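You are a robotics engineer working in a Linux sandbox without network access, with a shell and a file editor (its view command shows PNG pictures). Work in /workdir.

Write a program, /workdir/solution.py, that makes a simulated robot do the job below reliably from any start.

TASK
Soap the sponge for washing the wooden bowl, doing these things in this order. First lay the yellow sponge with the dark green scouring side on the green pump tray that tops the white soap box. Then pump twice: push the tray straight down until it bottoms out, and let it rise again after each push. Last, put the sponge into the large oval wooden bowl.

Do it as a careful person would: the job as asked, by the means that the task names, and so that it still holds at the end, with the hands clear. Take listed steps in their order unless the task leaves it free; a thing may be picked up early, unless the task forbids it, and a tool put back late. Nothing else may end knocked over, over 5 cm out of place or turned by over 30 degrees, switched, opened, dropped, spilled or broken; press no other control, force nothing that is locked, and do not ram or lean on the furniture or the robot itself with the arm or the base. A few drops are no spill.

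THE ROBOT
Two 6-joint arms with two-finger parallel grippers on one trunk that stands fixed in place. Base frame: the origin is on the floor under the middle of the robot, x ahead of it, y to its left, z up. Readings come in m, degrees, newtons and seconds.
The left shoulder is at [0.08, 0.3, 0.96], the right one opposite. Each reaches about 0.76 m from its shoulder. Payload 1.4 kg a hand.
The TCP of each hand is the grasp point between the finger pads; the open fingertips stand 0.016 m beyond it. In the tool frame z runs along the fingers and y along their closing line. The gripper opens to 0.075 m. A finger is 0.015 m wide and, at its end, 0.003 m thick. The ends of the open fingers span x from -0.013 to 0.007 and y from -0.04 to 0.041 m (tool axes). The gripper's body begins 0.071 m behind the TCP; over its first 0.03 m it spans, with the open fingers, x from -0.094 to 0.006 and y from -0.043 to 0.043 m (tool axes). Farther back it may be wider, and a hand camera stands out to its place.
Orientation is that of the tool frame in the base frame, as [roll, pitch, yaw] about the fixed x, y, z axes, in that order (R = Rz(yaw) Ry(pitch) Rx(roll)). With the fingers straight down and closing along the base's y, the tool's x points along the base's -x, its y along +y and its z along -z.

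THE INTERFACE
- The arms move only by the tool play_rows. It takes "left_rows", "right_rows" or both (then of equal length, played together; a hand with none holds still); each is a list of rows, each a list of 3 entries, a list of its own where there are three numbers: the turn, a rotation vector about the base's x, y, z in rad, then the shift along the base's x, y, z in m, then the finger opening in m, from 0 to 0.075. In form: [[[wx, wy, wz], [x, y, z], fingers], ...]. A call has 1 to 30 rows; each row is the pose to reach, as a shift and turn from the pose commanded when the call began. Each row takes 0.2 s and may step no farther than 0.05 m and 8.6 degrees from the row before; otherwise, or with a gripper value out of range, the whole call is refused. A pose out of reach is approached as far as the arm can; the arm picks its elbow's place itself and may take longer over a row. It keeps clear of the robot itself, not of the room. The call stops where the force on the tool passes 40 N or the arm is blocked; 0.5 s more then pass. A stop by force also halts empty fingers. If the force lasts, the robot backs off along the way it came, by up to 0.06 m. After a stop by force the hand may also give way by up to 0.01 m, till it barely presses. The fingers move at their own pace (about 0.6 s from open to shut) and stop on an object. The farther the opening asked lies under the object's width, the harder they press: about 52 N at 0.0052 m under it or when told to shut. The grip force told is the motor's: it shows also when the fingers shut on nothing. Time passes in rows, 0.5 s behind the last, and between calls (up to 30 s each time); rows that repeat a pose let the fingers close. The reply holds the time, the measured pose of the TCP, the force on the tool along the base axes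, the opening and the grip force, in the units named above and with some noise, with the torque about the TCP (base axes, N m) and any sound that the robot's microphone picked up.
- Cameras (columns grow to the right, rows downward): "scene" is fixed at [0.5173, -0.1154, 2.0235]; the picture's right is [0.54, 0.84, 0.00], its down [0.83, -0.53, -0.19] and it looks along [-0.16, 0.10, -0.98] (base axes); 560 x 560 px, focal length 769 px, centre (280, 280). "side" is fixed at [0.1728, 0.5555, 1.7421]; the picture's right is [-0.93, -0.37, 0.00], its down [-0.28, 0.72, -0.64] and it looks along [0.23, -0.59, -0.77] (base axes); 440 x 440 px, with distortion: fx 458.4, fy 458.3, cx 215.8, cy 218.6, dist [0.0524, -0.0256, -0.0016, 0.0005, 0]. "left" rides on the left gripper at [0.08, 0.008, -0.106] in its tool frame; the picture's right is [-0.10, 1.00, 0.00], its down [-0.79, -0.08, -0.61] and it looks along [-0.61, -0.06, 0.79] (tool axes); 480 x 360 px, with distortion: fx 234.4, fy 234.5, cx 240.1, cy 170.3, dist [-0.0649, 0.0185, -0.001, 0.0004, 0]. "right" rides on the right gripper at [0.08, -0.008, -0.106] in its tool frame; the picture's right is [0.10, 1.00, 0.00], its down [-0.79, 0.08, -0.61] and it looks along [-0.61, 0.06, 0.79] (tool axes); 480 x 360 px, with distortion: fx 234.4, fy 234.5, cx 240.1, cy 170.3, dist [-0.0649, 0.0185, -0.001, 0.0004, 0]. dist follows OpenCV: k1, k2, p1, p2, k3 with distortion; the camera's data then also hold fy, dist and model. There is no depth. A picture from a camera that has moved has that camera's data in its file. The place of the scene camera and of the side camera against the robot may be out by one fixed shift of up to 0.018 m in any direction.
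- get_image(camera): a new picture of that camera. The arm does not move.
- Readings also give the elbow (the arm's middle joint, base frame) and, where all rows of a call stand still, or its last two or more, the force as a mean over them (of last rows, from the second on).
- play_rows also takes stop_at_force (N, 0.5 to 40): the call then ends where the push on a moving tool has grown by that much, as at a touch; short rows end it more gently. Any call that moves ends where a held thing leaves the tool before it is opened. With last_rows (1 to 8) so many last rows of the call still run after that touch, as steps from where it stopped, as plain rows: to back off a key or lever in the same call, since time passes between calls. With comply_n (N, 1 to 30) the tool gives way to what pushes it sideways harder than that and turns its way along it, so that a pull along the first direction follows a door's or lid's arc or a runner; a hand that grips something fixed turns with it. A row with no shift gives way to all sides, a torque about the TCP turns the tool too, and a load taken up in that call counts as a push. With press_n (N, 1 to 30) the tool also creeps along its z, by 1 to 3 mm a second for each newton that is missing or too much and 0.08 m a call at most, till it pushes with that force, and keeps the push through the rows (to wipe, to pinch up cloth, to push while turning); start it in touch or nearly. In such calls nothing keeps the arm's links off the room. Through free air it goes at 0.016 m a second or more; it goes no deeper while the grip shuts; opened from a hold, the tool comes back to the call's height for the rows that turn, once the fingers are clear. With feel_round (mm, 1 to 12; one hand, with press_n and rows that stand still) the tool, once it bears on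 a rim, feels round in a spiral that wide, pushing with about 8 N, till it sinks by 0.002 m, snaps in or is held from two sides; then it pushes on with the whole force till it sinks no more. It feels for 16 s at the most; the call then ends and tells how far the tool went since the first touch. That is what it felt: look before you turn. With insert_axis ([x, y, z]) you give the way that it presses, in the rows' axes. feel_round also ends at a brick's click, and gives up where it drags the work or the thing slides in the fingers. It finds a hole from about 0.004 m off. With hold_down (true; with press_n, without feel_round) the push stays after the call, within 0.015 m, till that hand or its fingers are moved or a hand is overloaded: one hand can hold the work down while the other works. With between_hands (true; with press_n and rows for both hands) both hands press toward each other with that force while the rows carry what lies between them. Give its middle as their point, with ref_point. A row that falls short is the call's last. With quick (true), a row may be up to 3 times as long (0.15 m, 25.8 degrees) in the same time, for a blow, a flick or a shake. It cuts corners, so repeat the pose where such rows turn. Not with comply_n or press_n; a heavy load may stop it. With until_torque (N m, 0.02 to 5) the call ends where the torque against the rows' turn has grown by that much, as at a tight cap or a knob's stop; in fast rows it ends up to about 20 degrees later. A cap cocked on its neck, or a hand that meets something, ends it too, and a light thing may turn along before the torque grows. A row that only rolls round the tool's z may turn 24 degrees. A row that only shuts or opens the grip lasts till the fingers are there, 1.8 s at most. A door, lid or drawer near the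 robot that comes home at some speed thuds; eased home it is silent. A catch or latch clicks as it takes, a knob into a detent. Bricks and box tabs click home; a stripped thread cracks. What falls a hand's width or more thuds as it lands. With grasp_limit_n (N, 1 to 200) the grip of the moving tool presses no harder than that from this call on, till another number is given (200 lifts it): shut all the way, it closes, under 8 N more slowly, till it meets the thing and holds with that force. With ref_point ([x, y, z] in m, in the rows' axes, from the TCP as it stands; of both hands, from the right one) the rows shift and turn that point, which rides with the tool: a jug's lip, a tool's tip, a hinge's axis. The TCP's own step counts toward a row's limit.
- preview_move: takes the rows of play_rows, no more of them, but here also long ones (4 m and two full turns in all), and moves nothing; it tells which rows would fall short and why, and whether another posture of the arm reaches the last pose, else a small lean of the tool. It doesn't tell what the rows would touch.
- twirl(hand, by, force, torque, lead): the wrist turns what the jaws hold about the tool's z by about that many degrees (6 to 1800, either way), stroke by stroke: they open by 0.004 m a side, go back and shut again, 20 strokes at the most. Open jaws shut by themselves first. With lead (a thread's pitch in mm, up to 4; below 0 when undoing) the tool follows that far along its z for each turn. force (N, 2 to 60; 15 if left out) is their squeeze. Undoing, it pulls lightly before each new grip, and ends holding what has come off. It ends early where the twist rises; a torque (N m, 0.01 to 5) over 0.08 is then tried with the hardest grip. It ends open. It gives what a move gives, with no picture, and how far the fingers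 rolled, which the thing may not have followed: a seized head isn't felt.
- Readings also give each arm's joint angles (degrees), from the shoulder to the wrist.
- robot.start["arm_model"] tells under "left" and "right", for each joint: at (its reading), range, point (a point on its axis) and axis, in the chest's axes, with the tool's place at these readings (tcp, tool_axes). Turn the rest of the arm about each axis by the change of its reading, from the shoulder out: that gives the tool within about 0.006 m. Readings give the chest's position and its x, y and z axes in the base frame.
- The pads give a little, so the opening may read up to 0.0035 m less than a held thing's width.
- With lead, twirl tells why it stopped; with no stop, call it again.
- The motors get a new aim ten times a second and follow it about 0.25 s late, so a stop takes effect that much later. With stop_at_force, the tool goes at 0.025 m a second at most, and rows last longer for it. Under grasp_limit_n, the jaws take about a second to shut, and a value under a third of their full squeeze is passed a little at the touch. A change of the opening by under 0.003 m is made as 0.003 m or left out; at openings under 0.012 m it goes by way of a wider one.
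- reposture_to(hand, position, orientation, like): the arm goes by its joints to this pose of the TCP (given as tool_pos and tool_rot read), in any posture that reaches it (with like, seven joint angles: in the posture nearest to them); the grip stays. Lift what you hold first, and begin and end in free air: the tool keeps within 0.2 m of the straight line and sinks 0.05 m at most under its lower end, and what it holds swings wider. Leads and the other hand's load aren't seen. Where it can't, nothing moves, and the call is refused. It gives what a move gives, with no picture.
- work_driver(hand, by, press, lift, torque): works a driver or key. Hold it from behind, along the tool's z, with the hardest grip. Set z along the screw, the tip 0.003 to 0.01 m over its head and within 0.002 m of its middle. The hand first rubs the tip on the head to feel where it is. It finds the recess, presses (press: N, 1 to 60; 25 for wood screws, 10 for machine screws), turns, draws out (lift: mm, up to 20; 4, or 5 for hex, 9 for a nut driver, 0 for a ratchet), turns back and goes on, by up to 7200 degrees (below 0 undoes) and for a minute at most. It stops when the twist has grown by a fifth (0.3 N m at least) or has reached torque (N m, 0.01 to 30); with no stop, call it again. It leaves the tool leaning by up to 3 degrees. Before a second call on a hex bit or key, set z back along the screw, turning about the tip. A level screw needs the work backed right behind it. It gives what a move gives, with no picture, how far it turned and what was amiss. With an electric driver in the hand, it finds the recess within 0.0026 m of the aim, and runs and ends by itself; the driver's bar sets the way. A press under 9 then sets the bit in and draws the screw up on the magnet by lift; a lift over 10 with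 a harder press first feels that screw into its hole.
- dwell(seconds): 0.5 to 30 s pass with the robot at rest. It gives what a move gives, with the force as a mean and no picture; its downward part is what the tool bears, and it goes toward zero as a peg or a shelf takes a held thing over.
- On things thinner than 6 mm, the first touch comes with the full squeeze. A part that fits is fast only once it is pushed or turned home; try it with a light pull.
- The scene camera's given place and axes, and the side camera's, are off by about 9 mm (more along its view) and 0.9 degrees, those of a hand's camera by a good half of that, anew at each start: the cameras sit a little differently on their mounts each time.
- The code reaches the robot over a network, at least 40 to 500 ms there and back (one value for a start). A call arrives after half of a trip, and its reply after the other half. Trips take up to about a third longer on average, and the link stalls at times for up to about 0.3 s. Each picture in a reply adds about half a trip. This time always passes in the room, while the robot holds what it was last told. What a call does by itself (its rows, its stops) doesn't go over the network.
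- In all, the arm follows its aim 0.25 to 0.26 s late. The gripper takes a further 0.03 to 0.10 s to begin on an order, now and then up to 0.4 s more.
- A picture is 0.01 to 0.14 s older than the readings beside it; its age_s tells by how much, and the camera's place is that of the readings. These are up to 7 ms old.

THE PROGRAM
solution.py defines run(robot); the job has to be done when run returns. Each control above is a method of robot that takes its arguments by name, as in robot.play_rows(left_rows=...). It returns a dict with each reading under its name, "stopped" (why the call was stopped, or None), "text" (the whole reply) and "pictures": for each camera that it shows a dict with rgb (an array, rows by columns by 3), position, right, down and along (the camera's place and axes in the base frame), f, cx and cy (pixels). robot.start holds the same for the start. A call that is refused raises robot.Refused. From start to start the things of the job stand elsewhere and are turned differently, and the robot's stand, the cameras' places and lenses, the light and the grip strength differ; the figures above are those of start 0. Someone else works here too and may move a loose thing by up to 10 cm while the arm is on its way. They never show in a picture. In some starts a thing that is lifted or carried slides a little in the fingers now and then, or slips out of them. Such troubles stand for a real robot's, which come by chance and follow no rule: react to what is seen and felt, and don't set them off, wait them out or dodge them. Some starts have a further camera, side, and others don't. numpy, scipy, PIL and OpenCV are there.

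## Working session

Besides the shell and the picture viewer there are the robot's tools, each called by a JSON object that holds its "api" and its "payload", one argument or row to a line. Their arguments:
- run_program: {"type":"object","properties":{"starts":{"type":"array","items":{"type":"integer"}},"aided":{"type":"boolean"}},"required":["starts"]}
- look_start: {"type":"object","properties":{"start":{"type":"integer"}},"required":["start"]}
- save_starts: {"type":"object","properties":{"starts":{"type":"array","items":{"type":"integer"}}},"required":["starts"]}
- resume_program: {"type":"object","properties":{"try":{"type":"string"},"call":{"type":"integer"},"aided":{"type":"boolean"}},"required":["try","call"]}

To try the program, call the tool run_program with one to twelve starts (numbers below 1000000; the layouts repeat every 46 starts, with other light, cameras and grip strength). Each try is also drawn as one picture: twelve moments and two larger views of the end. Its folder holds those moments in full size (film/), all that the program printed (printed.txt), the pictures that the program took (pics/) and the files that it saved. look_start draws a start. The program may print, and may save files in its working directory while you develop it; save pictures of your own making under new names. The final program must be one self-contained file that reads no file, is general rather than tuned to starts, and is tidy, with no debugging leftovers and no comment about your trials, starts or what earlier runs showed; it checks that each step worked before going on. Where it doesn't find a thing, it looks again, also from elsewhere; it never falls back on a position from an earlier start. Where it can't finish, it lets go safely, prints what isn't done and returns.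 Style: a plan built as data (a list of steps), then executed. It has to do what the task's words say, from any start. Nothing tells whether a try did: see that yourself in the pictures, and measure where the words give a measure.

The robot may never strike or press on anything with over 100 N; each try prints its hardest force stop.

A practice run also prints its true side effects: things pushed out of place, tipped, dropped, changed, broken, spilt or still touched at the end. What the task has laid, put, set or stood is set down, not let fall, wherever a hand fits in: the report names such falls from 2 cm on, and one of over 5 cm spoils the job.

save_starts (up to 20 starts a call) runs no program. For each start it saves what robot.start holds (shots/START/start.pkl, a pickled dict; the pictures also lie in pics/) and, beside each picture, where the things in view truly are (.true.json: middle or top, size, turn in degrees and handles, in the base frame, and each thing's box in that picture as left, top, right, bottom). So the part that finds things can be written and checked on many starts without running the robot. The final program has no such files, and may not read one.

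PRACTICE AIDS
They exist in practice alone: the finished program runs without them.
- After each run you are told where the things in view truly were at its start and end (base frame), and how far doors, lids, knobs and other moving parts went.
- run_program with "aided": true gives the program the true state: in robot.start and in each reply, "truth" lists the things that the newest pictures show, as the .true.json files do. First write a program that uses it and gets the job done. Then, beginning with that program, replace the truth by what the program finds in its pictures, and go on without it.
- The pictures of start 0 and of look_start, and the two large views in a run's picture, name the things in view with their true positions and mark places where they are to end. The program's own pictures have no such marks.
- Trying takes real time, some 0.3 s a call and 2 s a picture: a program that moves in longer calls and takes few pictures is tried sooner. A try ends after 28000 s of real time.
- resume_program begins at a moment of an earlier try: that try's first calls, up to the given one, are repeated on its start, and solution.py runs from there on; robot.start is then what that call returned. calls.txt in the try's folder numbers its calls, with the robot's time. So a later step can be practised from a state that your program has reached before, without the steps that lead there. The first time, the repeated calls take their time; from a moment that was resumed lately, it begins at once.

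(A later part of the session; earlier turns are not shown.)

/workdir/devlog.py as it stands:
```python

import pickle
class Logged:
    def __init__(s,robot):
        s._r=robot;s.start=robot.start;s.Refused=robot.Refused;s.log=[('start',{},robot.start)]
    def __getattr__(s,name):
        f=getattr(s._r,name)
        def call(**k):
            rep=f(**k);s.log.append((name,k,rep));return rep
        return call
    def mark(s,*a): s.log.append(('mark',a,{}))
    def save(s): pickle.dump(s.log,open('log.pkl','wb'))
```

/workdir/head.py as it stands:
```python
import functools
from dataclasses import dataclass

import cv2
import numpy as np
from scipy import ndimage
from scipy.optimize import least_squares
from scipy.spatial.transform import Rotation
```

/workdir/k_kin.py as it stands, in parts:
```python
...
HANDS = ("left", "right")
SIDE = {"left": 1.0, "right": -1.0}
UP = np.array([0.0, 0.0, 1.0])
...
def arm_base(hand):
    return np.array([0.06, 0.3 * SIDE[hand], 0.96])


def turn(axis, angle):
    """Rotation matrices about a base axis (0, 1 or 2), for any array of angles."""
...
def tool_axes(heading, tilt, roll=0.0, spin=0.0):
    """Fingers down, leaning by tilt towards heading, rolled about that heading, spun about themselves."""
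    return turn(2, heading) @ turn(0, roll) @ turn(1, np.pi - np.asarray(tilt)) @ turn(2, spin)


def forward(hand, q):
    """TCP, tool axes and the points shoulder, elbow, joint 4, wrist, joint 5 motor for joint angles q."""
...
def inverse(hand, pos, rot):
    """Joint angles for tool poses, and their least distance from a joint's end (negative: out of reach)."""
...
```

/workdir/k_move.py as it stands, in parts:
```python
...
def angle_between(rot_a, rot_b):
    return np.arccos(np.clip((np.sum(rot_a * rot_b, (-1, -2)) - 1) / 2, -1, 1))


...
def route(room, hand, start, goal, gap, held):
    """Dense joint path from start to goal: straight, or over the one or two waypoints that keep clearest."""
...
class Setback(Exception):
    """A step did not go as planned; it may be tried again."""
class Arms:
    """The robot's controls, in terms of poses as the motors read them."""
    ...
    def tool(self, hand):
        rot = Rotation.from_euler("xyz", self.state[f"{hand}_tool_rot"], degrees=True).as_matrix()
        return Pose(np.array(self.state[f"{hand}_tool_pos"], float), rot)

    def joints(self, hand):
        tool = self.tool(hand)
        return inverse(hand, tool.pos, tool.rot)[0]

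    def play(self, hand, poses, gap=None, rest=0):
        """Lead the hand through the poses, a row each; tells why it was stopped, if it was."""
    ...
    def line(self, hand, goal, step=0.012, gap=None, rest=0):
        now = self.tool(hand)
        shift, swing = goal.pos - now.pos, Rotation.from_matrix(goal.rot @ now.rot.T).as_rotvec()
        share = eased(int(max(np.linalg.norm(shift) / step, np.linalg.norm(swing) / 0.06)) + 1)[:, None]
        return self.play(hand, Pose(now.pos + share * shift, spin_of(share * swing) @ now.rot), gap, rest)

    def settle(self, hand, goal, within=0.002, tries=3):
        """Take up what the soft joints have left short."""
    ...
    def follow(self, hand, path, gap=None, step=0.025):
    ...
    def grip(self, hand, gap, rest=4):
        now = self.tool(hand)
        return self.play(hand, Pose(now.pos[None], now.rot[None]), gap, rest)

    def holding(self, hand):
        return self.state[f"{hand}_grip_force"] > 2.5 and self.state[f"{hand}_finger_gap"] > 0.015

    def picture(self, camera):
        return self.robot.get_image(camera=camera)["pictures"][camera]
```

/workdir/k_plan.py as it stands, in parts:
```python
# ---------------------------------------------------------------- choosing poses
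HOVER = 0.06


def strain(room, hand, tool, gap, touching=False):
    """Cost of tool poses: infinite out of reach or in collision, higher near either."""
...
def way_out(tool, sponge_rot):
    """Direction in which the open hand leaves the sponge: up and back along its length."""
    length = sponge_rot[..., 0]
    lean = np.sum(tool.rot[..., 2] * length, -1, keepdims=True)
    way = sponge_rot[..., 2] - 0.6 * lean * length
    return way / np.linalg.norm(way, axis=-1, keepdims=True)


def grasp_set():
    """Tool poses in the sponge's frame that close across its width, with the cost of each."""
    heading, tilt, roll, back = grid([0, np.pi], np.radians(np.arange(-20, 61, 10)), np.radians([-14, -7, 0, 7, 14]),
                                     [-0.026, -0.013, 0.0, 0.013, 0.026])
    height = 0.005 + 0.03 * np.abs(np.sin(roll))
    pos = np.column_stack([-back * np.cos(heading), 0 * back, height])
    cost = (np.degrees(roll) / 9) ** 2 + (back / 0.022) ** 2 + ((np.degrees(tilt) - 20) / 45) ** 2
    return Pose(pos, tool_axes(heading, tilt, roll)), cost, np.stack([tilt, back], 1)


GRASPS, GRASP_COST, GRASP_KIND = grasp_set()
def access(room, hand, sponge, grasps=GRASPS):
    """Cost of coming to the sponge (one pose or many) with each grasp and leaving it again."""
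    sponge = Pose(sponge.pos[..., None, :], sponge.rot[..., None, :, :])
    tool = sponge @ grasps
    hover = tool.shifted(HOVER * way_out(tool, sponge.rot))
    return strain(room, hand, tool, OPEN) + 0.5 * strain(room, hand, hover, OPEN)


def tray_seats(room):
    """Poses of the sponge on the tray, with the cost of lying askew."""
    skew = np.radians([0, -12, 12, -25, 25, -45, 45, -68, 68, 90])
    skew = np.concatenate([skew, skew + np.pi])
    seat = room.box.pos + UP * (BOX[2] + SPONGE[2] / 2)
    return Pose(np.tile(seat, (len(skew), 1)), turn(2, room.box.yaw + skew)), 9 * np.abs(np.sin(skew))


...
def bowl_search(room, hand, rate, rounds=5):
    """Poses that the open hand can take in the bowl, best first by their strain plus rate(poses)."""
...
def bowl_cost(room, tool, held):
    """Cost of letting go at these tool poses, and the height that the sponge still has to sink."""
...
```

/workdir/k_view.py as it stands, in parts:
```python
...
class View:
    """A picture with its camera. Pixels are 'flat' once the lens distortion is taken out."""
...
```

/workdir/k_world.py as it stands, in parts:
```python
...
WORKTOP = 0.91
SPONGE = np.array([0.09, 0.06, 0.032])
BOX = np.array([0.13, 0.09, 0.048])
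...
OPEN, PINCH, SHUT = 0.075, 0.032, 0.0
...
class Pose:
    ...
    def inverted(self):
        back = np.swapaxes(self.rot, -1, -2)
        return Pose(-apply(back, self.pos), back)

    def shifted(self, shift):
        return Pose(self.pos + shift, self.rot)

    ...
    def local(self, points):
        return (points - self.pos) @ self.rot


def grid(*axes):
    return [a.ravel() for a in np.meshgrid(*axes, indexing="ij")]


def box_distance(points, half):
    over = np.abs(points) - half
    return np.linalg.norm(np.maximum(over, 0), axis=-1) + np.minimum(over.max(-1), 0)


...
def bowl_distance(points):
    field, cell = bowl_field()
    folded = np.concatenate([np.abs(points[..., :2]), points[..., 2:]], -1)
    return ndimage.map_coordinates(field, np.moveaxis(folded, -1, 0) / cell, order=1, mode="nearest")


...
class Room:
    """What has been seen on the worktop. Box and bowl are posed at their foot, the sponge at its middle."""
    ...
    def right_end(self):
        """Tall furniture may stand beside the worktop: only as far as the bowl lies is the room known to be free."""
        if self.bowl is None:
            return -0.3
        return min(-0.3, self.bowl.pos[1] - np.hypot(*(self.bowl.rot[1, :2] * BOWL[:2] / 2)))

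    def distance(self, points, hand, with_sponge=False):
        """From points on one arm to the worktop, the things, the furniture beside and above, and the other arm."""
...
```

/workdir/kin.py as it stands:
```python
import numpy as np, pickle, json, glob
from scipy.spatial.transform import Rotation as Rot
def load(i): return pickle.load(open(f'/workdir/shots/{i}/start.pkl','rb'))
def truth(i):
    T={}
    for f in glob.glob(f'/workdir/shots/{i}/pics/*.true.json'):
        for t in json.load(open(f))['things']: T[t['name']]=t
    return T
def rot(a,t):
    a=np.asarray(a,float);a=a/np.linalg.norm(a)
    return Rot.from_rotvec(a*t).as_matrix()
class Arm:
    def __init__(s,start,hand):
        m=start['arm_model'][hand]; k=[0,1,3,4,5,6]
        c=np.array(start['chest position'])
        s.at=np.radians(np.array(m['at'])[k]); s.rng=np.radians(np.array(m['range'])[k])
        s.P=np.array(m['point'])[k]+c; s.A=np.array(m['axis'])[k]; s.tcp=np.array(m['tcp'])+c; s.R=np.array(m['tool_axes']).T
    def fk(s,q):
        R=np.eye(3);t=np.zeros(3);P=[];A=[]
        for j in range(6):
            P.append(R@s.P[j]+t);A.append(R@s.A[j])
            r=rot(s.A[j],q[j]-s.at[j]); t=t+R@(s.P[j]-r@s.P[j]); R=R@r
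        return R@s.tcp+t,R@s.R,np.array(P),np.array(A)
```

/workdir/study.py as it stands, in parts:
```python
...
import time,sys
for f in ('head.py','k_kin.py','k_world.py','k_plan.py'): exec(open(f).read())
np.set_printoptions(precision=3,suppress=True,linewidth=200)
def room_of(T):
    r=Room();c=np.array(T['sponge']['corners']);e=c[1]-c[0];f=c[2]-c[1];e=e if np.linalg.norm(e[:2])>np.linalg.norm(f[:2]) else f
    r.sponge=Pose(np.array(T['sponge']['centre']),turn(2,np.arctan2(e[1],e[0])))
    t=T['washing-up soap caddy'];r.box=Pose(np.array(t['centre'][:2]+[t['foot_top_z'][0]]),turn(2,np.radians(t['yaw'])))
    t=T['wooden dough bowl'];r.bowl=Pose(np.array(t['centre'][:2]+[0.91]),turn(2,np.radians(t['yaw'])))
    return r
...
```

View /workdir/view/a.png

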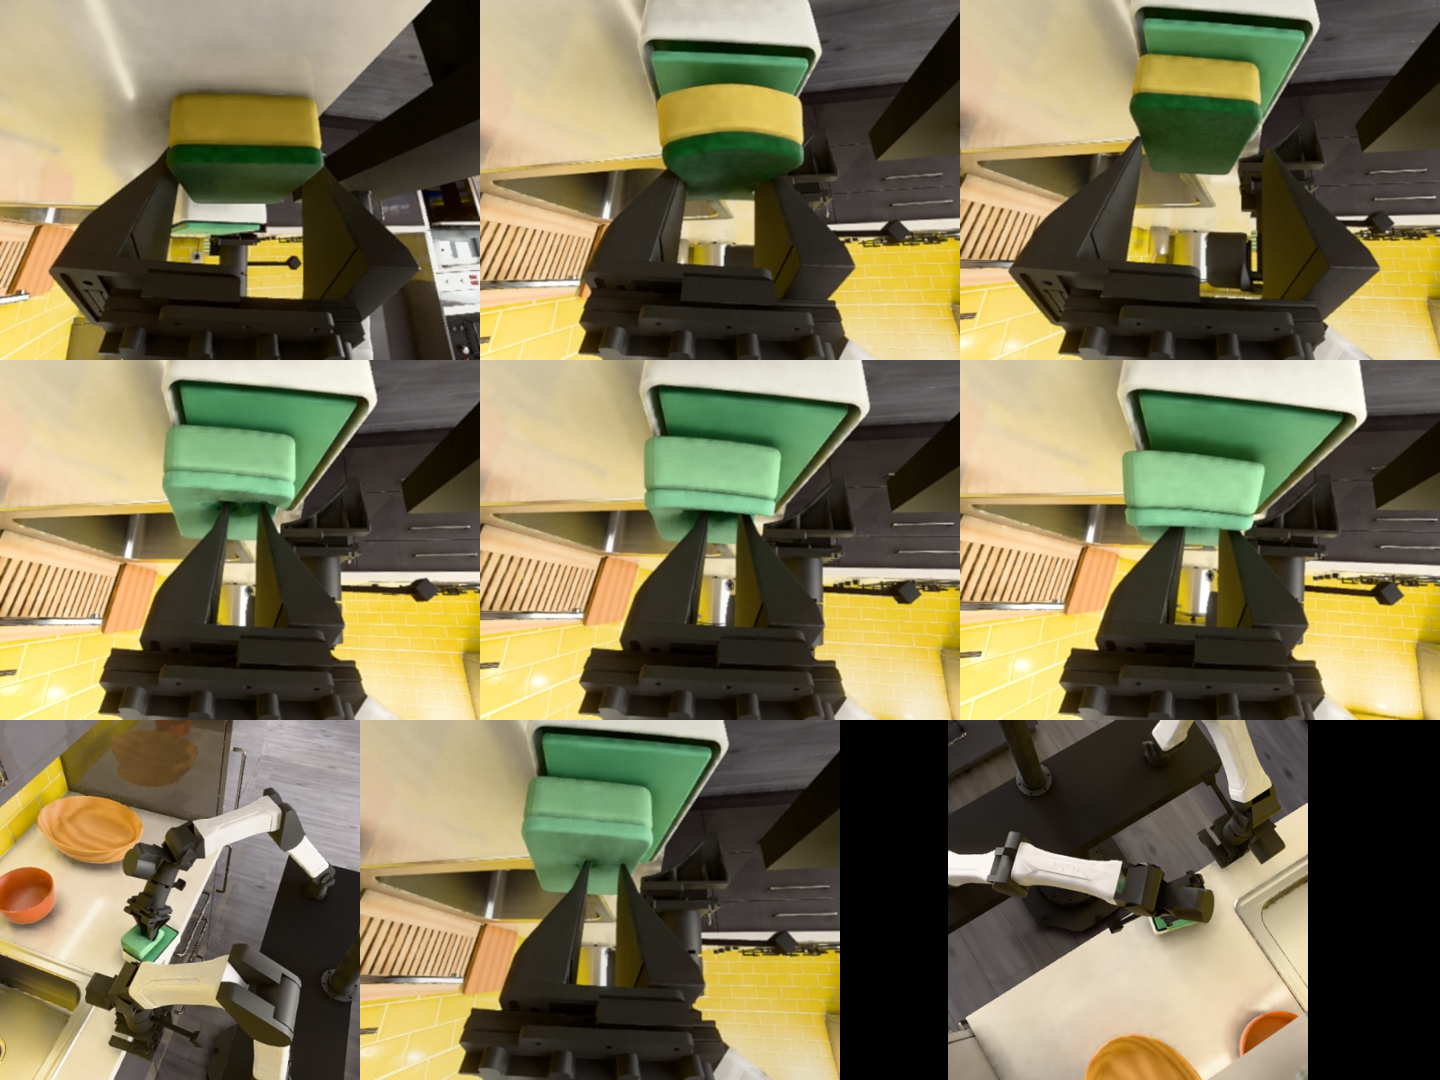

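```bash
cd /workdir && cat > stats.py <<'E'
from kin import load
import json,glob,pickle
for f in ('head.py','k_kin.py','k_world.py','k_view.py'): exec(open(f).read())
np.set_printoptions(precision=2,suppress=True,linewidth=200)
S={}
for i in range(60):
    s=load(i)
    for c,p in s['pictures'].items():
        v=View(p);T={t['name']:t for t in json.load(open(f'shots/{i}/pics/000_{c}.true.json'))['things']}
        white=np.percentile(v.val,92)
        green=(v.hue>75)&(v.hue<175)&(v.sat>0.15)&(v.val>0.05)
        wood=(v.hue>10)&(v.hue<46)&(v.sat>0.5)&(v.val>0.3*white)
        for n,m in (('sponge',green),('soap caddy tray',green),('wooden dough bowl',wood),('terracotta bowl',wood)):
            if n in T and 'box' in T[n]:
                l,t,r,b=T[n]['box'];M=np.zeros_like(m);M[t:b,l:r]=m[t:b,l:r]
                lab,k=ndimage.label(ndimage.binary_erosion(M,iterations=3))
                if not k: continue
                M=lab==np.bincount(lab[lab>0]).argmax()
                if M.sum()<0.15*(r-l)*(b-t) or M.sum()<60: continue
                S.setdefault((n,'hand' if c in HANDS else 'fix'),[]).append([i,white,*np.median(v.rgb[M],0)/white,np.median(v.hue[M]),np.median(v.sat[M]),*np.percentile(v.hue[M],[3,97]),np.percentile(v.sat[M],3)])
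for k,v in S.items():
    v=np.array(v);print(k,len(v),' white R G B hue sat hue3 hue97 sat3')
    for q in (0,3,50,97,100): print('  ',q,np.percentile(v[:,1:],q,axis=0))
E
python stats.py
```

```text
('sponge', 'fix') 119  white R G B hue sat hue3 hue97 sat3
   0 [  0.71   0.05   0.24   0.04 100.22   0.44  95.05 102.77   0.4 ]
   3 [  0.75   0.06   0.29   0.05 108.13   0.51 101.31 110.87   0.47]
   50 [  0.88   0.1    0.34   0.1  117.84   0.72 110.74 122.19   0.66]
   97 [  1.     0.24   0.43   0.19 128.     0.83 121.73 131.63   0.75]
   100 [  1.     0.27   0.53   0.24 133.31   0.85 128.39 135.97   0.78]
('soap caddy tray', 'fix') 120  white R G B hue sat hue3 hue97 sat3
   0 [  0.71   0.37   0.57   0.36 106.23   0.31  97.97 115.32   0.27]
   3 [  0.75   0.39   0.64   0.41 113.1    0.32 104.45 121.2    0.3 ]
   50 [  0.89   0.48   0.76   0.51 125.48   0.37 119.39 130.62   0.33]
   97 [  1.     0.6    0.88   0.61 138.13   0.42 132.45 141.09   0.39]
   100 [  1.     0.67   1.     0.67 149.23   0.46 145.31 150.82   0.43]
('wooden dough bowl', 'fix') 113  white R G B hue sat hue3 hue97 sat3
   0 [ 0.71  0.55  0.34  0.06 30.12  0.65 27.49 32.49  0.54]
   3 [ 0.75  0.66  0.41  0.07 30.6   0.7  29.01 33.01  0.55]
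   50 [ 0.88  0.82  0.53  0.17 33.17  0.79 31.57 35.24  0.64]
   97 [ 1.    0.98  0.64  0.27 36.47  0.89 35.11 39.69  0.76]
   100 [ 1.    1.    0.7   0.34 38.21  0.91 36.73 42.89  0.83]
('soap caddy tray', 'hand') 21  white R G B hue sat hue3 hue97 sat3
   0 [  0.74   0.34   0.56   0.36  92.82   0.32  86.03 105.     0.27]
   3 [  0.79   0.35   0.58   0.38  93.11   0.32  88.13 111.39   0.28]
   50 [  0.91   0.49   0.72   0.48 113.21   0.36 108.55 131.02   0.32]
   97 [  1.     0.62   0.86   0.55 137.16   0.41 121.59 145.67   0.37]
   100 [  1.     0.63   0.9    0.56 141.28   0.42 124.58 146.3    0.38]
('wooden dough bowl', 'hand') 21  white R G B hue sat hue3 hue97 sat3
   0 [ 0.74  0.74  0.49  0.19 28.67  0.65 14.85 31.93  0.52]
   3 [ 0.79  0.74  0.49  0.19 29.5   0.65 19.31 33.29  0.52]
   50 [ 0.9   0.84  0.56  0.22 33.03  0.71 30.55 36.23  0.57]
   97 [ 1.    1.06  0.71  0.33 35.09  0.75 33.49 43.36  0.63]
   100 [ 1.    1.15  0.79  0.34 35.72  0.77 34.04 43.51  0.64]
('sponge', 'hand') 12  white R G B hue sat hue3 hue97 sat3
   0 [  0.83   0.17   0.31   0.13  89.79   0.22  86.43 108.14   0.19]
   3 [  0.84   0.17   0.31   0.14  92.1    0.26  87.29 108.73   0.23]
   50 [  0.91   0.26   0.38   0.21 103.18   0.43  99.37 117.36   0.39]
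   97 [  0.95   0.48   0.58   0.44 112.32   0.6  105.49 132.05   0.52]
   100 [  0.95   0.53   0.64   0.5  113.04   0.61 105.58 134.38   0.52]
('terracotta bowl', 'fix') 2  white R G B hue sat hue3 hue97 sat3
   0 [ 0.92  0.68  0.3   0.06 22.7   0.9  18.26 27.38  0.66]
   3 [ 0.92  0.68  0.31  0.06 22.72  0.9  18.32 27.54  0.67]
   50 [ 0.95  0.7   0.31  0.06 22.95  0.91 19.33 30.05  0.7 ]
   97 [ 0.99  0.71  0.32  0.07 23.18  0.92 20.35 32.56  0.73]
   100 [ 0.99  0.71  0.32  0.07 23.19  0.92 20.41 32.72  0.73]
('terracotta bowl', 'hand') 1  white R G B hue sat hue3 hue97 sat3
   0 [ 0.86  0.79  0.37  0.13 21.95  0.83 20.48 28.87  0.75]
   3 [ 0.86  0.79  0.37  0.13 21.95  0.83 20.48 28.87  0.75]
   50 [ 0.86  0.79  0.37  0.13 21.95  0.83 20.48 28.87  0.75]
   97 [ 0.86  0.79  0.37  0.13 21.95  0.83 20.48 28.87  0.75]
   100 [ 0.86  0.79  0.37  0.13 21.95  0.83 20.48 28.87  0.75]
```

```bash
cd /workdir && python - <<'E'
from kin import load,truth
import pickle
for f in ('head.py','k_kin.py','k_world.py'): exec(open(f).read())
np.set_printoptions(precision=2,suppress=True,linewidth=200)
seen=set()
for i in range(46):
    s=load(i)
    o=[]
    for h in HANDS: o+=list(np.round(s[h+'_tool_pos'],2))+list(np.round(np.array(s[h+'_joint angles'])[[0,1,3,4,5,6]]/3)*3)
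    k=tuple(o)
    if k not in seen: seen.add(k);print(i,np.array(o))
L=pickle.load(open('runs/005_start0/log.pkl','rb'))
r=L[10][1];rot=Rotation.from_euler('xyz',r['right_tool_rot'],degrees=True).as_matrix()
print(r['right_joint angles'],np.degrees(inverse('right',np.array(r['right_tool_pos']),rot)[0]))
s=load(34);rot=Rotation.from_euler('xyz',s['left_tool_rot'],degrees=True).as_matrix()
print(s['left_joint angles'],np.degrees(inverse('left',np.array(s['left_tool_pos']),rot)[0]))
for t,r in L[17:41]:
    if 'right_tool_pos' in r:
        T={x['name']:x for x in r['truth']}
        print(t,np.array(r['right_tool_pos'])*1000,r['right_wrist_force'],T['soap caddy tray']['now'],T['sponge']['centre'])
E
```

```text
0 [  0.31   0.3    0.89  -0.     9.   117.    54.    90.    -0.     0.31  -0.3    0.88  -0.     9.   117.    54.    90.    -0.  ]
1 [  0.31   0.3    0.88  -0.     9.   117.    54.    90.    -0.     0.31  -0.3    0.88   0.     9.   117.    54.    90.    -0.  ]
4 [ 0.31  0.3   1.03 -0.    6.   87.   87.   90.   -0.    0.5  -0.3   1.04  0.   21.   69.   60.   90.   -0.  ]
5 [  0.31   0.3    1.03   0.     6.    87.    87.    90.    -0.     0.31  -0.3    1.03   0.   -21.   111.    60.    90.    -0.  ]
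6 [  0.3    0.3    0.89   0.     6.   117.    57.    90.    -0.     0.31  -0.3    0.88   0.     9.   117.    54.    90.    -0.  ]
9 [  0.31   0.3    1.03   0.     6.    87.    87.    90.    -0.     0.31  -0.3    1.04   0.   -21.   111.    60.    90.    -0.  ]
13 [  0.31   0.3    1.03  -0.     6.    90.    87.    90.    -0.     0.31  -0.3    1.03   0.   -21.   111.    60.    90.    -0.  ]
14 [  0.31   0.3    0.89   0.     9.   117.    54.    90.    -0.     0.3   -0.3    0.88   0.     9.   117.    54.    90.    -0.  ]
16 [ 0.4   0.3   0.88 -0.   27.   93.   60.   90.   -0.    0.4  -0.3   0.88  0.   27.   93.   60.   90.   -0.  ]
18 [  0.31   0.3    0.89   0.     9.   117.    54.    90.    -0.     0.3   -0.24   0.88  12.     9.   120.    54.    90.    12.  ]
21 [  0.31   0.3    1.03  -0.     6.    87.    87.    90.    -0.     0.24  -0.46   1.03 -36.     0.    90.    87.    90.   -36.  ]
23 [  0.24   0.46   1.03 -36.     0.    90.    87.    90.   -36.     0.49  -0.3    1.03  -0.    21.    69.    63.    90.    -0.  ]
28 [ 0.31  0.3   1.03 -0.    6.   90.   87.   90.   -0.    0.5  -0.3   1.04 -0.   21.   69.   60.   90.   -0.  ]
29 [  0.24   0.46   1.03 -36.     0.    90.    87.    90.   -36.     0.31  -0.3    1.03   0.   -21.   111.    60.    90.    -0.  ]
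30 [  0.31   0.3    0.88   0.     9.   117.    54.    90.    -0.     0.3   -0.3    0.88   0.     9.   117.    54.    90.    -0.  ]
31 [  0.31   0.3    0.88   0.     9.   117.    54.    90.    -0.     0.3   -0.24   0.88  12.     9.   120.    54.    90.    12.  ]
32 [  0.24   0.46   1.03 -36.     0.    90.    87.    90.   -36.     0.5   -0.3    1.03  -0.    21.    69.    63.    90.    -0.  ]
33 [  0.3    0.3    1.02   0.     6.    90.    87.    90.    -0.     0.31  -0.3    1.03   0.   -21.   111.    60.    90.    -0.  ]
34 [ 0.32  0.28  0.91  3.   30.   93.   81.   84.    0.    0.49 -0.3   1.03 -0.   21.   69.   63.   90.   -0.  ]
35 [  0.31   0.3    0.89  -0.     9.   117.    54.    90.    -0.     0.31  -0.3    0.89  -0.     9.   117.    54.    90.    -0.  ]
36 [  0.4    0.3    0.89   0.    27.    93.    60.    90.    -0.     0.31  -0.3    0.88   0.     9.   117.    54.    90.    -0.  ]
37 [  0.24   0.46   1.03 -36.     0.    90.    87.    90.   -36.     0.24  -0.46   1.15 -33.   -12.    78.    87.    96.   -33.  ]
38 [  0.3    0.3    0.89  -0.     9.   117.    54.    90.    -0.     0.3   -0.25   0.88  12.     9.   120.    54.    90.    12.  ]
39 [  0.3    0.3    0.89   0.     9.   117.    54.    90.    -0.     0.31  -0.3    0.88   0.     9.   117.    54.    90.    -0.  ]
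42 [ 0.31  0.3   1.03  0.    6.   90.   87.   90.   -0.    0.5  -0.3   1.03  0.   21.   69.   60.   90.   -0.  ]
44 [ 0.5   0.3   0.88  0.   51.   51.   78.   90.   -0.    0.5  -0.3   1.04  0.   21.   69.   63.   90.   -0.  ]
45 [  0.31   0.3    0.88   0.     9.   117.    54.    90.    -0.     0.3   -0.3    0.88   0.     9.   120.    54.    90.    -0.  ]Traceback (most recent call last):
  File "<stdin>", line 13, in <module>
KeyError: 'right_tool_rot'
```

```bash
cd /workdir && python - <<'E'
from kin import load,truth
import pickle
for f in ('head.py','k_kin.py','k_world.py'): exec(open(f).read())
np.set_printoptions(precision=1,suppress=True,linewidth=200)
L=pickle.load(open('runs/005_start0/log.pkl','rb'))
for i in (34,37,23):
  s=load(i)
  for h in HANDS:
    rot=Rotation.from_euler('xyz',s[h+'_tool_rot'],degrees=True).as_matrix()
    print(i,h,s[h+'_joint angles'],np.degrees(inverse(h,np.array(s[h+'_tool_pos']),rot)[0]),s[h+'_wrist_force'])
for t,r in L[17:52]:
    if 'right_tool_pos' in r:
        T={x['name']:x for x in r['truth']}
        print(t,np.array(r['right_tool_pos'])*1000,r['right_wrist_force'],T['soap caddy tray']['now'],T['sponge']['centre'])
E
```

```text
34 left [2.1, 28.6, 0.0, 91.9, 81.5, 85.5, 1.3] [-2.1 28.6 91.9 81.5  4.5 -1.3] [3.2, 0.1, 3.2]
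34 right [-0.1, 21.4, 0.0, 68.6, 62.3, 90.1, -0.2] [-0.1 21.5 68.5 62.3  0.  -0.3] [-0.5, -0.5, 0.3]
37 left [-36.2, 1.3, 0.0, 90.7, 87.6, 90.8, -36.0] [36.2  1.4 90.7 87.5 -0.8 36. ] [-0.4, -0.9, 0.7]
37 right [-31.9, -12.7, 0.0, 77.8, 86.8, 96.2, -34.1] [-31.9 -12.8  77.9  86.7   6.3 -34. ] [0.8, 0.6, -0.7]
23 left [-36.1, 1.5, 0.0, 90.8, 88.3, 90.1, -35.9] [36.1  1.5 90.8 88.2 -0.1 35.9] [0.0, 0.7, 0.3]
23 right [-0.3, 21.3, 0.0, 68.6, 62.3, 90.0, -0.3] [-0.3 21.3 68.5 62.3 -0.1 -0.3] [-0.6, 0.3, -0.1]
shut [ 420.6  107.2 1021.9] [0.4, 0.7, -1.1] -0.0 [0.435, 0.107, 0.973]
dn [ 420.   107.  1007.6] [-1.2, -1.6, 1.2] 0.0065 [0.437, 0.11, 0.967]
push 0 [ 419.7  107.6 1004.6] [7.9, 8.0, 7.2] 0.008 [0.437, 0.11, 0.965]
push 1 [ 419.2  107.5 1007. ] [-9.3, -8.7, -2.8] 0.006 [0.437, 0.11, 0.967]
push 2 [ 417.9  109.4 1002.8] [5.6, 3.4, 5.8] 0.008 [0.437, 0.11, 0.965]
push 3 [ 418.   109.7 1001.3] [4.2, 2.0, 4.5] 0.008 [0.437, 0.11, 0.965]
push 4 [419.4 109.4 999.8] [2.7, 2.9, 7.5] 0.008 [0.437, 0.111, 0.965]
push 5 [418.6 109.4 999.9] [-1.4, -0.1, 4.8] 0.008 [0.437, 0.111, 0.965]
push 6 [418.6 110.6 997.4] [-1.5, -2.9, 5.2] 0.008 [0.437, 0.111, 0.965]
push 7 [418.4 110.8 997.2] [3.5, 1.3, 7.4] 0.008 [0.437, 0.111, 0.965]
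push 8 [419.1 111.4 995.9] [2.8, 2.9, 9.2] 0.008 [0.437, 0.111, 0.965]
push 9 [419.1 111.9 994.8] [-0.1, -0.3, 7.8] 0.008 [0.437, 0.112, 0.965]
push 10 [418.9 112.9 994. ] [1.2, -0.4, 8.8] 0.008 [0.437, 0.112, 0.965]
push 11 [419.8 113.2 992.9] [-7.1, -7.6, 4.6] 0.008 [0.438, 0.113, 0.965]
push 12 [420.5 113.8 992.1] [2.3, -0.1, 11.3] 0.008 [0.438, 0.113, 0.965]
push 13 [420.7 113.8 991.6] [-2.6, -2.4, 10.7] 0.008 [0.438, 0.113, 0.965]
push 14 [420.8 114.4 990.2] [-4.5, -6.2, 9.2] 0.008 [0.438, 0.114, 0.965]
push 15 [421.1 115.2 990. ] [-2.6, -2.3, 11.9] 0.008 [0.439, 0.114, 0.965]
push 16 [421.5 115.9 989.1] [-1.1, -1.7, 13.2] 0.008 [0.439, 0.115, 0.964]
push 17 [422.  116.4 988.7] [0.1, -1.1, 14.4] 0.008 [0.439, 0.115, 0.964]
rise 0 [421.8 115.1 991. ] [-0.2, -1.3, 13.0] 0.008 [0.439, 0.115, 0.965]
rise 1 [420.9 114.8 992. ] [-7.6, -8.1, 6.9] 0.008 [0.439, 0.114, 0.965]
rise 2 [420.2 114.  993.9] [-6.5, -7.0, 5.3] 0.008 [0.439, 0.114, 0.965]
rise 3 [420.  113.1 996.3] [0.8, -0.3, 7.9] 0.008 [0.438, 0.113, 0.965]
rise 4 [419.5 112.3 998.7] [0.8, 0.2, 5.8] 0.008 [0.439, 0.113, 0.965]
rise 5 [ 419.8  111.6 1000.5] [3.4, 2.9, 8.2] 0.008 [0.439, 0.113, 0.965]
rise 6 [ 419.   110.6 1003.2] [-4.4, -5.3, -0.3] 0.008 [0.438, 0.112, 0.965]
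rise 7 [ 419.1  110.5 1007.2] [-3.3, -3.7, 0.5] 0.0064 [0.439, 0.112, 0.967]
rise 8 [ 419.3  109.3 1011.2] [-7.5, -7.5, -4.0] 0.0038 [0.438, 0.112, 0.969]
```

```bash
cd /workdir && python - <<'E'
import re
s=open('k_move.py').read()
s=s.replace('''        tool = self.tool(hand)
        return inverse(hand, tool.pos, tool.rot)[0]
''','''        angles = np.radians(np.delete(self.state[f"{hand}_joint angles"], 2) - [0, 0, 0, 0, 90, 0])
        return angles * [-SIDE[hand], 1, 1, 1, -SIDE[hand], -SIDE[hand]]
''')
open('k_move.py','w').write(s)
s=open('k_plan.py').read()
s+='''

def bowl_goal(room):
    """For each hand, the cost of setting the sponge down in the bowl from each grasp."""
    kinds, first, index = np.unique(GRASP_KIND, axis=0, return_index=True, return_inverse=True)
    holds = Pose(np.column_stack([-kinds[:, 1], 0 * kinds[:, 0], np.full(len(kinds), GRASP_HEIGHT)]),
                 tool_axes(0.0, kinds[:, 0])).inverted()
    goal = {}
    for hand in HANDS:
        tools, cost = bowl_search(room, hand, lambda tool: np.min([bowl_cost(room, tool, h)[0] for h in holds[::4]], 0), 2)
        own = strain(room, hand, tools, OPEN)
        goal[hand] = np.array([np.min(own + bowl_cost(room, tools, h)[0], initial=np.inf) for h in holds])[index]
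    return goal
'''
open('k_plan.py','w').write(s.replace('height = 0.005 + 0.03','height = GRASP_HEIGHT + 0.03').replace('HOVER = 0.06','HOVER = 0.06\nGRASP_HEIGHT = 0.006'))
E
cat > study3.py <<'E'
from study import *
for i in (0,22,27,12,5,37,44,34):
    r=room_of(truth(i));t0=time.time();g=bowl_goal(r);t1=time.time()
    k=(g['right']+GRASP_COST).argmin()
    held=GRASPS[k].inverted()
    tools,c=bowl_search(r,'right',lambda t:bowl_cost(r,t,held)[0]);t2=time.time()
    print(i,r.bowl.pos,g['left'].min(),g['right'].min().round(1),g['right'][k].round(1),np.degrees(GRASP_KIND[k,0]),GRASP_KIND[k,1],c[0].round(1),np.array(bowl_cost(r,tools[0],held)),'%.1f %.1f'%(t1-t0,t2-t1))
E
python study3.py
```

```text
0 [ 0.746 -0.178  0.91 ] 13.250701656090216 8.1 8.6 10.0 -0.013 6.8 [6.008 0.035 0.   ] 0.7 0.6
22 [ 0.817 -0.283  0.91 ] inf 9.6 9.6 0.0 -0.026 9.0 [7.786 0.044 0.   ] 0.3 0.4
27 [ 0.81  -0.177  0.91 ] inf 9.3 9.3 10.0 -0.026 9.1 [7.991 0.045 0.   ] 0.2 0.4
12 [ 0.811 -0.234  0.91 ] inf 9.1 9.1 -10.0 -0.026 8.6 [7.246 0.041 0.001] 0.3 0.4
5 [ 0.767 -0.188  0.91 ] 18.616859305276748 7.5 7.6 10.0 -0.026 7.2 [5.769 0.034 0.   ] 0.5 0.5
37 [ 0.701 -0.078  0.91 ] 9.092482785609912 4.8 5.6 29.999999999999996 0.013 4.8 [3.885 0.024 0.   ] 0.9 0.5
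44 [ 0.786 -0.313  0.91 ] inf 7.1 7.1 -10.0 -0.026 6.2 [5.794 0.034 0.   ] 0.5 0.5
34 [ 0.754 -0.207  0.91 ] 18.145789925782974 6.3 6.9 50.0 0.013 5.3 [4.161 0.025 0.001] 0.5 0.5
```

```bash
cd /workdir && cat > k_job.py <<'E'
# ---------------------------------------------------------------- the job
PARKED = np.radians([0, -38, 110, 85, 0, 0])
RELAY_COST = 7.0


def look_pose(hand):
    return Pose(np.array([0.24, 0.21 * SIDE[hand], 1.12]), tool_axes(-np.radians(25) * SIDE[hand], np.radians(27)))


class Job:
    def __init__(self, robot):
        self.arms = Arms(robot)
        self.room = Room()
        self.eyes = Eyes(self.arms, self.room)
        self.hand = self.held = None

    # -- travelling
    def go(self, hand, q, gap=None):
        arms = self.arms
        held = self.held if hand == self.hand else None
        path = route(self.room, hand, arms.joints(hand), q, arms.gap[hand] if held else OPEN, held)
        stopped = arms.follow(hand, path, gap) or arms.settle(hand, Pose(*forward(hand, q)[:2]), 0.008, 2)
        if stopped:
            raise Setback(f"the {hand} arm was stopped on its way: {stopped}")

    def park(self, hand):
        if np.abs(self.arms.joints(hand) - PARKED).max() > 0.15:
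            self.go(hand, PARKED)

    def travel(self, hand, tool, gap=None):
        self.park(HANDS[hand == "left"])
        self.go(hand, inverse(hand, tool.pos, tool.rot)[0], gap)

    def move(self, hand, tool, within=0.002):
        stopped = self.arms.line(hand, tool, 0.008) or self.arms.settle(hand, tool, within)
        if stopped:
            raise Setback(f"the {hand} hand was stopped: {stopped}")

    def survey(self):
        for hand in HANDS:
            tool = self.arms.tool(hand)
            if tool.pos[2] < 0.96:
                self.arms.line(hand, tool.shifted(UP * (0.97 - tool.pos[2])), 0.02)
        for hand in HANDS:
            look = look_pose(hand)
            self.go(hand, inverse(hand, look.pos, look.rot)[0], SHUT)
        self.eyes.survey()

    # -- handling the sponge
    def pick(self, hand, grasp):
        arms, room = self.arms, self.room
        tool = room.sponge @ grasp
        self.travel(hand, tool.shifted(HOVER * way_out(tool, room.sponge.rot)), OPEN)
        for _ in range(2):
            sponge = self.eyes.close_up(hand, "sponge")
            tool = sponge @ grasp
            out = way_out(tool, sponge.rot)
            self.move(hand, tool.shifted(0.035 * out))
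        self.move(hand, tool)
        arms.picture(hand)
        arms.grip(hand, PINCH)
        self.hand, self.held = hand, arms.tool(hand).inverted() @ sponge
        arms.picture(hand)
        print("grip", arms.state[f"{hand}_grip_force"], arms.state[f"{hand}_finger_gap"])
        arms.line(hand, arms.tool(hand).shifted(0.04 * UP), 0.01)
        if not arms.holding(hand):
            raise Setback("the sponge is not in the hand")

    def release(self, sponge):
        arms, hand = self.arms, self.hand
        arms.picture(hand)
        arms.grip(hand, OPEN)
        self.hand = self.held = None
        self.room.sponge = sponge
        tool = arms.tool(hand)
        arms.picture(hand)
        return tool

    def set_down(self, seat, support=None):
        arms, hand = self.arms, self.hand
        tool = seat @ self.held.inverted()
        out = way_out(tool, seat.rot)
        self.travel(hand, tool.shifted(HOVER * out))
        self.held = self.eyes.in_hand(hand, self.held)
        true_seat = seat
        if support:
            on_box = self.room.box.inverted() @ seat
            seat = self.eyes.close_up(hand, "box") @ on_box
            true_seat = self.room.box @ on_box
        tool = seat @ self.held.inverted()
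        self.move(hand, tool.shifted(0.02 * UP))
        self.move(hand, tool.shifted(0.004 * UP))
        tool = self.release(true_seat)
        arms.line(hand, tool.shifted(HOVER * out), 0.01)
        self.eyes.close_up(hand, "sponge")

    def fetch(self, goal):
        """Take the sponge with a grasp that suits the goal's costs, by way of a spot on the worktop if need be."""
        room = self.room
        for _ in range(4):
            start = {hand: access(room, hand, room.sponge) + GRASP_COST for hand in HANDS}
            cost, hand, index = min((np.min(start[h] + goal[h]), h, np.argmin(start[h] + goal[h])) for h in HANDS)
            spots = relay_spots(room, self.eyes)
            there = {h: access(room, h, spots) for h in HANDS}
            onward = np.min([np.min(there[h] + GRASP_COST + goal[h], 1) for h in HANDS], 0)
            relay = {h: start[h] + there[h] + onward[:, None] + RELAY_COST for h in HANDS}
            carrier = min(HANDS, key=lambda h: relay[h].min())
            print("fetch", hand, cost, np.degrees(GRASP_KIND[index, 0]), GRASP_KIND[index, 1], "relay", carrier, relay[carrier].min())
            if relay[carrier].min() < cost:
                spot, index = np.unravel_index(relay[carrier].argmin(), relay[carrier].shape)
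                self.pick(carrier, GRASPS[index])
                self.set_down(spots[spot])
            elif np.isfinite(cost):
                return self.pick(hand, GRASPS[index])
            else:
                self.drag()
        raise Setback("no grasp found")

    def drag(self):
        arms, room = self.arms, self.room
        top = room.sponge.pos + UP * SPONGE[2] / 2
        options = []
        for hand in HANDS:
            tools = pressing_tools(hand, top)
            cost = strain(room, hand, tools, 0.04, True) + strain(room, hand, tools.shifted(HOVER * UP), 0.04)
            cost += (tools.rot[:, 2, 2] + 1) * 6
            options.append((cost.min(), hand, tools[cost.argmin()]))
        cost, hand, tool = min(options, key=lambda o: o[0])
        print("drag", cost, hand, tool.rot[:, 2])
        self.travel(hand, tool.shifted(HOVER * UP), 0.04)
        before = room.sponge
        tool = tool.shifted(self.eyes.close_up(hand, "sponge").pos - before.pos)
        self.move(hand, tool.shifted(0.012 * UP))
        self.move(hand, tool.shifted(-0.008 * UP), 0.003)
        arms.picture(hand)
        pull = (arm_base(hand) - top) * [1, 1, 0]
        arms.line(hand, arms.tool(hand).shifted(pull / np.linalg.norm(pull) * 0.1), 0.008)
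        print("dragged", arms.state[f"{hand}_wrist_force"], arms.tool(hand).pos - tool.pos)
        arms.picture(hand)
        arms.line(hand, arms.tool(hand).shifted(0.07 * UP))
        self.eyes.close_up(hand, "sponge")
        print(room.sponge.pos - before.pos, np.degrees(room.sponge.yaw - before.yaw))

    # -- the steps
    def lay_on_tray(self):
        room = self.room
        seats, askew = tray_seats(room)
        onward = np.min(access(room, "right", seats) + GRASP_COST + bowl_goal(room)["right"], 1)
        askew = askew + np.minimum(onward - min(onward.min(), 99), RELAY_COST)
        self.fetch({hand: np.min(access(room, hand, seats) + askew[:, None], 0) for hand in HANDS})
        cost = access(room, self.hand, seats, self.held.inverted()[None])[:, 0] + askew
        print("seat", cost.argmin(), cost.min())
        self.set_down(seats[cost.argmin()], "box")

    def pump(self):
        arms, room = self.arms, self.room
        top = room.sponge.pos + UP * SPONGE[2] / 2
        options = []
        for hand in HANDS:
            tools = pressing_tools(hand, top)
            cost = strain(room, hand, tools.shifted(-0.02 * UP), SHUT, True) + strain(room, hand, tools.shifted(0.04 * UP), SHUT)
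            cost += (tools.rot[:, 2, 2] + 1) * 6 + angle_between(tools.rot, arms.tool(hand).rot) * 0.5
            cost += 3 * np.linalg.norm(arms.tool(hand).pos - top)
            options.append((cost.min(), hand, tools[cost.argmin()]))
        cost, hand, tool = min(options, key=lambda o: o[0])
        print("pump", cost, hand, tool.rot[:, 2])
        self.travel(hand, tool.shifted(0.04 * UP), SHUT)
        before = room.sponge
        tool = tool.shifted(self.eyes.close_up(hand, "sponge").pos - before.pos)
        self.move(hand, tool.shifted(0.012 * UP))
        arms.play(hand, arms.tool(hand)[None], rest=2)
        idle = arms.state[f"{hand}_wrist_force"][2]
        arms.line(hand, tool.shifted(-0.028 * UP), 0.008, rest=3)
        for _ in range(5):
            depth, force = tool.pos[2] - arms.tool(hand).pos[2], arms.state[f"{hand}_wrist_force"][2] - idle
            print("  push %.1f mm %.1f N" % (depth * 1000, force), self.eyes.tray_now())
            if depth > 0.02 or force > 11:
                break
            arms.line(hand, arms.tool(hand).shifted(-0.008 * UP), 0.004, rest=3)
        arms.picture(hand)
        arms.line(hand, arms.tool(hand).shifted(0.04 * UP), 0.01)
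        self.move(hand, tool.shifted(0.04 * UP), 0.008)
        self.eyes.close_up(hand, "sponge")

    def put_in_bowl(self):
        arms, room = self.arms, self.room
        self.fetch(bowl_goal(room))
        hand = self.hand
        tools, cost = bowl_search(room, hand, lambda tool: bowl_cost(room, tool, self.held)[0])
        tool = tools[0]
        back = (arm_base(hand) - tool.pos) * [1, 1, 0]
        self.travel(hand, tool.shifted(0.1 * UP + 0.12 * back / np.linalg.norm(back)))
        self.held = self.eyes.in_hand(hand, self.held)
        for camera in ("scene", "side"):
            arms.picture(camera)
        bowl = self.eyes.close_up(hand, "bowl")
        tools, cost = bowl_search(room, hand, lambda tool: bowl_cost(room, tool, self.held)[0])
        print("bowl", cost[0], bowl_cost(room, tools[0], self.held), np.degrees(inverse(hand, tools[0].pos, tools[0].rot)[0]).round())
        tool = bowl @ room.bowl.inverted() @ tools[0]
        self.travel(hand, tool.shifted(0.03 * UP))
        arms.picture(hand)
        self.move(hand, tool)
        print("before release", self.eyes.truth()["sponge"], arms.state[f"{hand}_wrist_force"])
        tool = self.release(tool @ self.held)
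        print("after release", self.eyes.truth()["sponge"])
        arms.line(hand, tool.shifted(0.06 * UP), 0.01)
        arms.picture(hand)

    def clear_hands(self):
        for hand in HANDS:
            self.park(hand)
        self.survey()


PLAN = [
    ("find the sponge, the soap box and the bowl", Job.survey),
    ("lay the sponge on the tray", Job.lay_on_tray),
    ("pump the first time", Job.pump),
    ("pump the second time", Job.pump),
    ("put the sponge into the bowl", Job.put_in_bowl),
    ("take the hands clear", Job.clear_hands),
]


def run(robot):
    robot = Logged(robot)
    job = Job(robot)
    try:
        for name, step in PLAN:
            robot.mark(name)
            step(job)
    finally:
        robot.save()
E
cat >> k_plan.py <<'E'


def relay_spots(room, eyes):
    """Poses of the sponge on free worktop."""
    x, y = grid(np.arange(0.38, 0.6, 0.05), np.arange(-0.25, 0.2, 0.07))
    places = np.column_stack([x, y, np.full(len(x), WORKTOP + SPONGE[2] / 2)])
    free = room.distance(places + 0.06 * UP * 0, None) > -1
    places = places[eyes.bare_worktop(places)]
    index, yaw = grid(np.arange(len(places)), np.radians(np.arange(0, 360, 30)))
    return Pose(places[index], turn(2, yaw))


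def pressing_tools(hand, point):
    """Tool poses with the fingertips at a point."""
    out = point - arm_base(hand)
    tilt, spin = grid(np.radians(np.arange(0, 66, 5)), np.radians(np.arange(-90, 91, 15)))
    rot = tool_axes(np.arctan2(out[1], out[0]), tilt, 0.0, spin)
    return Pose(point - 0.016 * rot[..., 2], rot)
E
sed -i '/free = room.distance(places + 0.06/d' k_plan.py
cat > k_aided.py <<'E'
class Eyes:
    def __init__(s, arms, room):
        s.arms, s.room = arms, room
        s.T = {}
    def truth(s):
        for e in s.arms.robot.log:
            for t in e[2].get("truth", []): s.T[t["name"]] = t
        return s.T
    def tray_now(s):
        return s.truth()["soap caddy tray"]["now"]
    def pose(s, name):
        T = s.truth()
        if name == "sponge":
            c = np.array(T['sponge']['corners']); e = c[1]-c[0]; f = c[2]-c[1]
            e = e if np.linalg.norm(e[:2]) > np.linalg.norm(f[:2]) else f
            yaw = np.arctan2(e[1], e[0])
            if s.room.sponge is not None and np.cos(yaw - s.room.sponge.yaw) < 0: yaw += np.pi
            return Pose(np.array(T['sponge']['centre']), turn(2, yaw))
        t = T['washing-up soap caddy' if name == "box" else 'wooden dough bowl']
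        return Pose(np.array(t['centre'][:2]+[t['foot_top_z'][0]]), turn(2, np.radians(t['yaw'])))
    def survey(s):
        for c in s.arms.robot.start["pictures"]: s.arms.picture(c)
        for n in ("sponge", "box", "bowl"): setattr(s.room, n, s.pose(n))
        if not hasattr(s, "first"): s.first = s.room.sponge
    def close_up(s, hand, name):
        s.arms.picture(hand)
        p = s.pose(name); setattr(s.room, name, p)
        return p.shifted(0.006 * UP)
    def in_hand(s, hand, held):
        return held
    def bare_worktop(s, p):
        r = s.room
        return ((p[:, 0] > min(s.first.pos[0], r.box.pos[0]) + 0.02) & (p[:, 1] < max(s.first.pos[1], r.box.pos[1] - 0.05))
                & (p[:, 1] > r.right_end() + 0.12) & (box_distance(r.box.local(p), BOX * [.5, .5, 1]) > 0.075) & (bowl_distance(r.bowl.local(p + 0.08 * UP)) > 0.075))
E
cat head.py k_kin.py k_world.py k_view.py k_plan.py k_move.py k_aided.py devlog.py k_job.py > solution.py && python -c "import solution"
```

```text
(no output)
```

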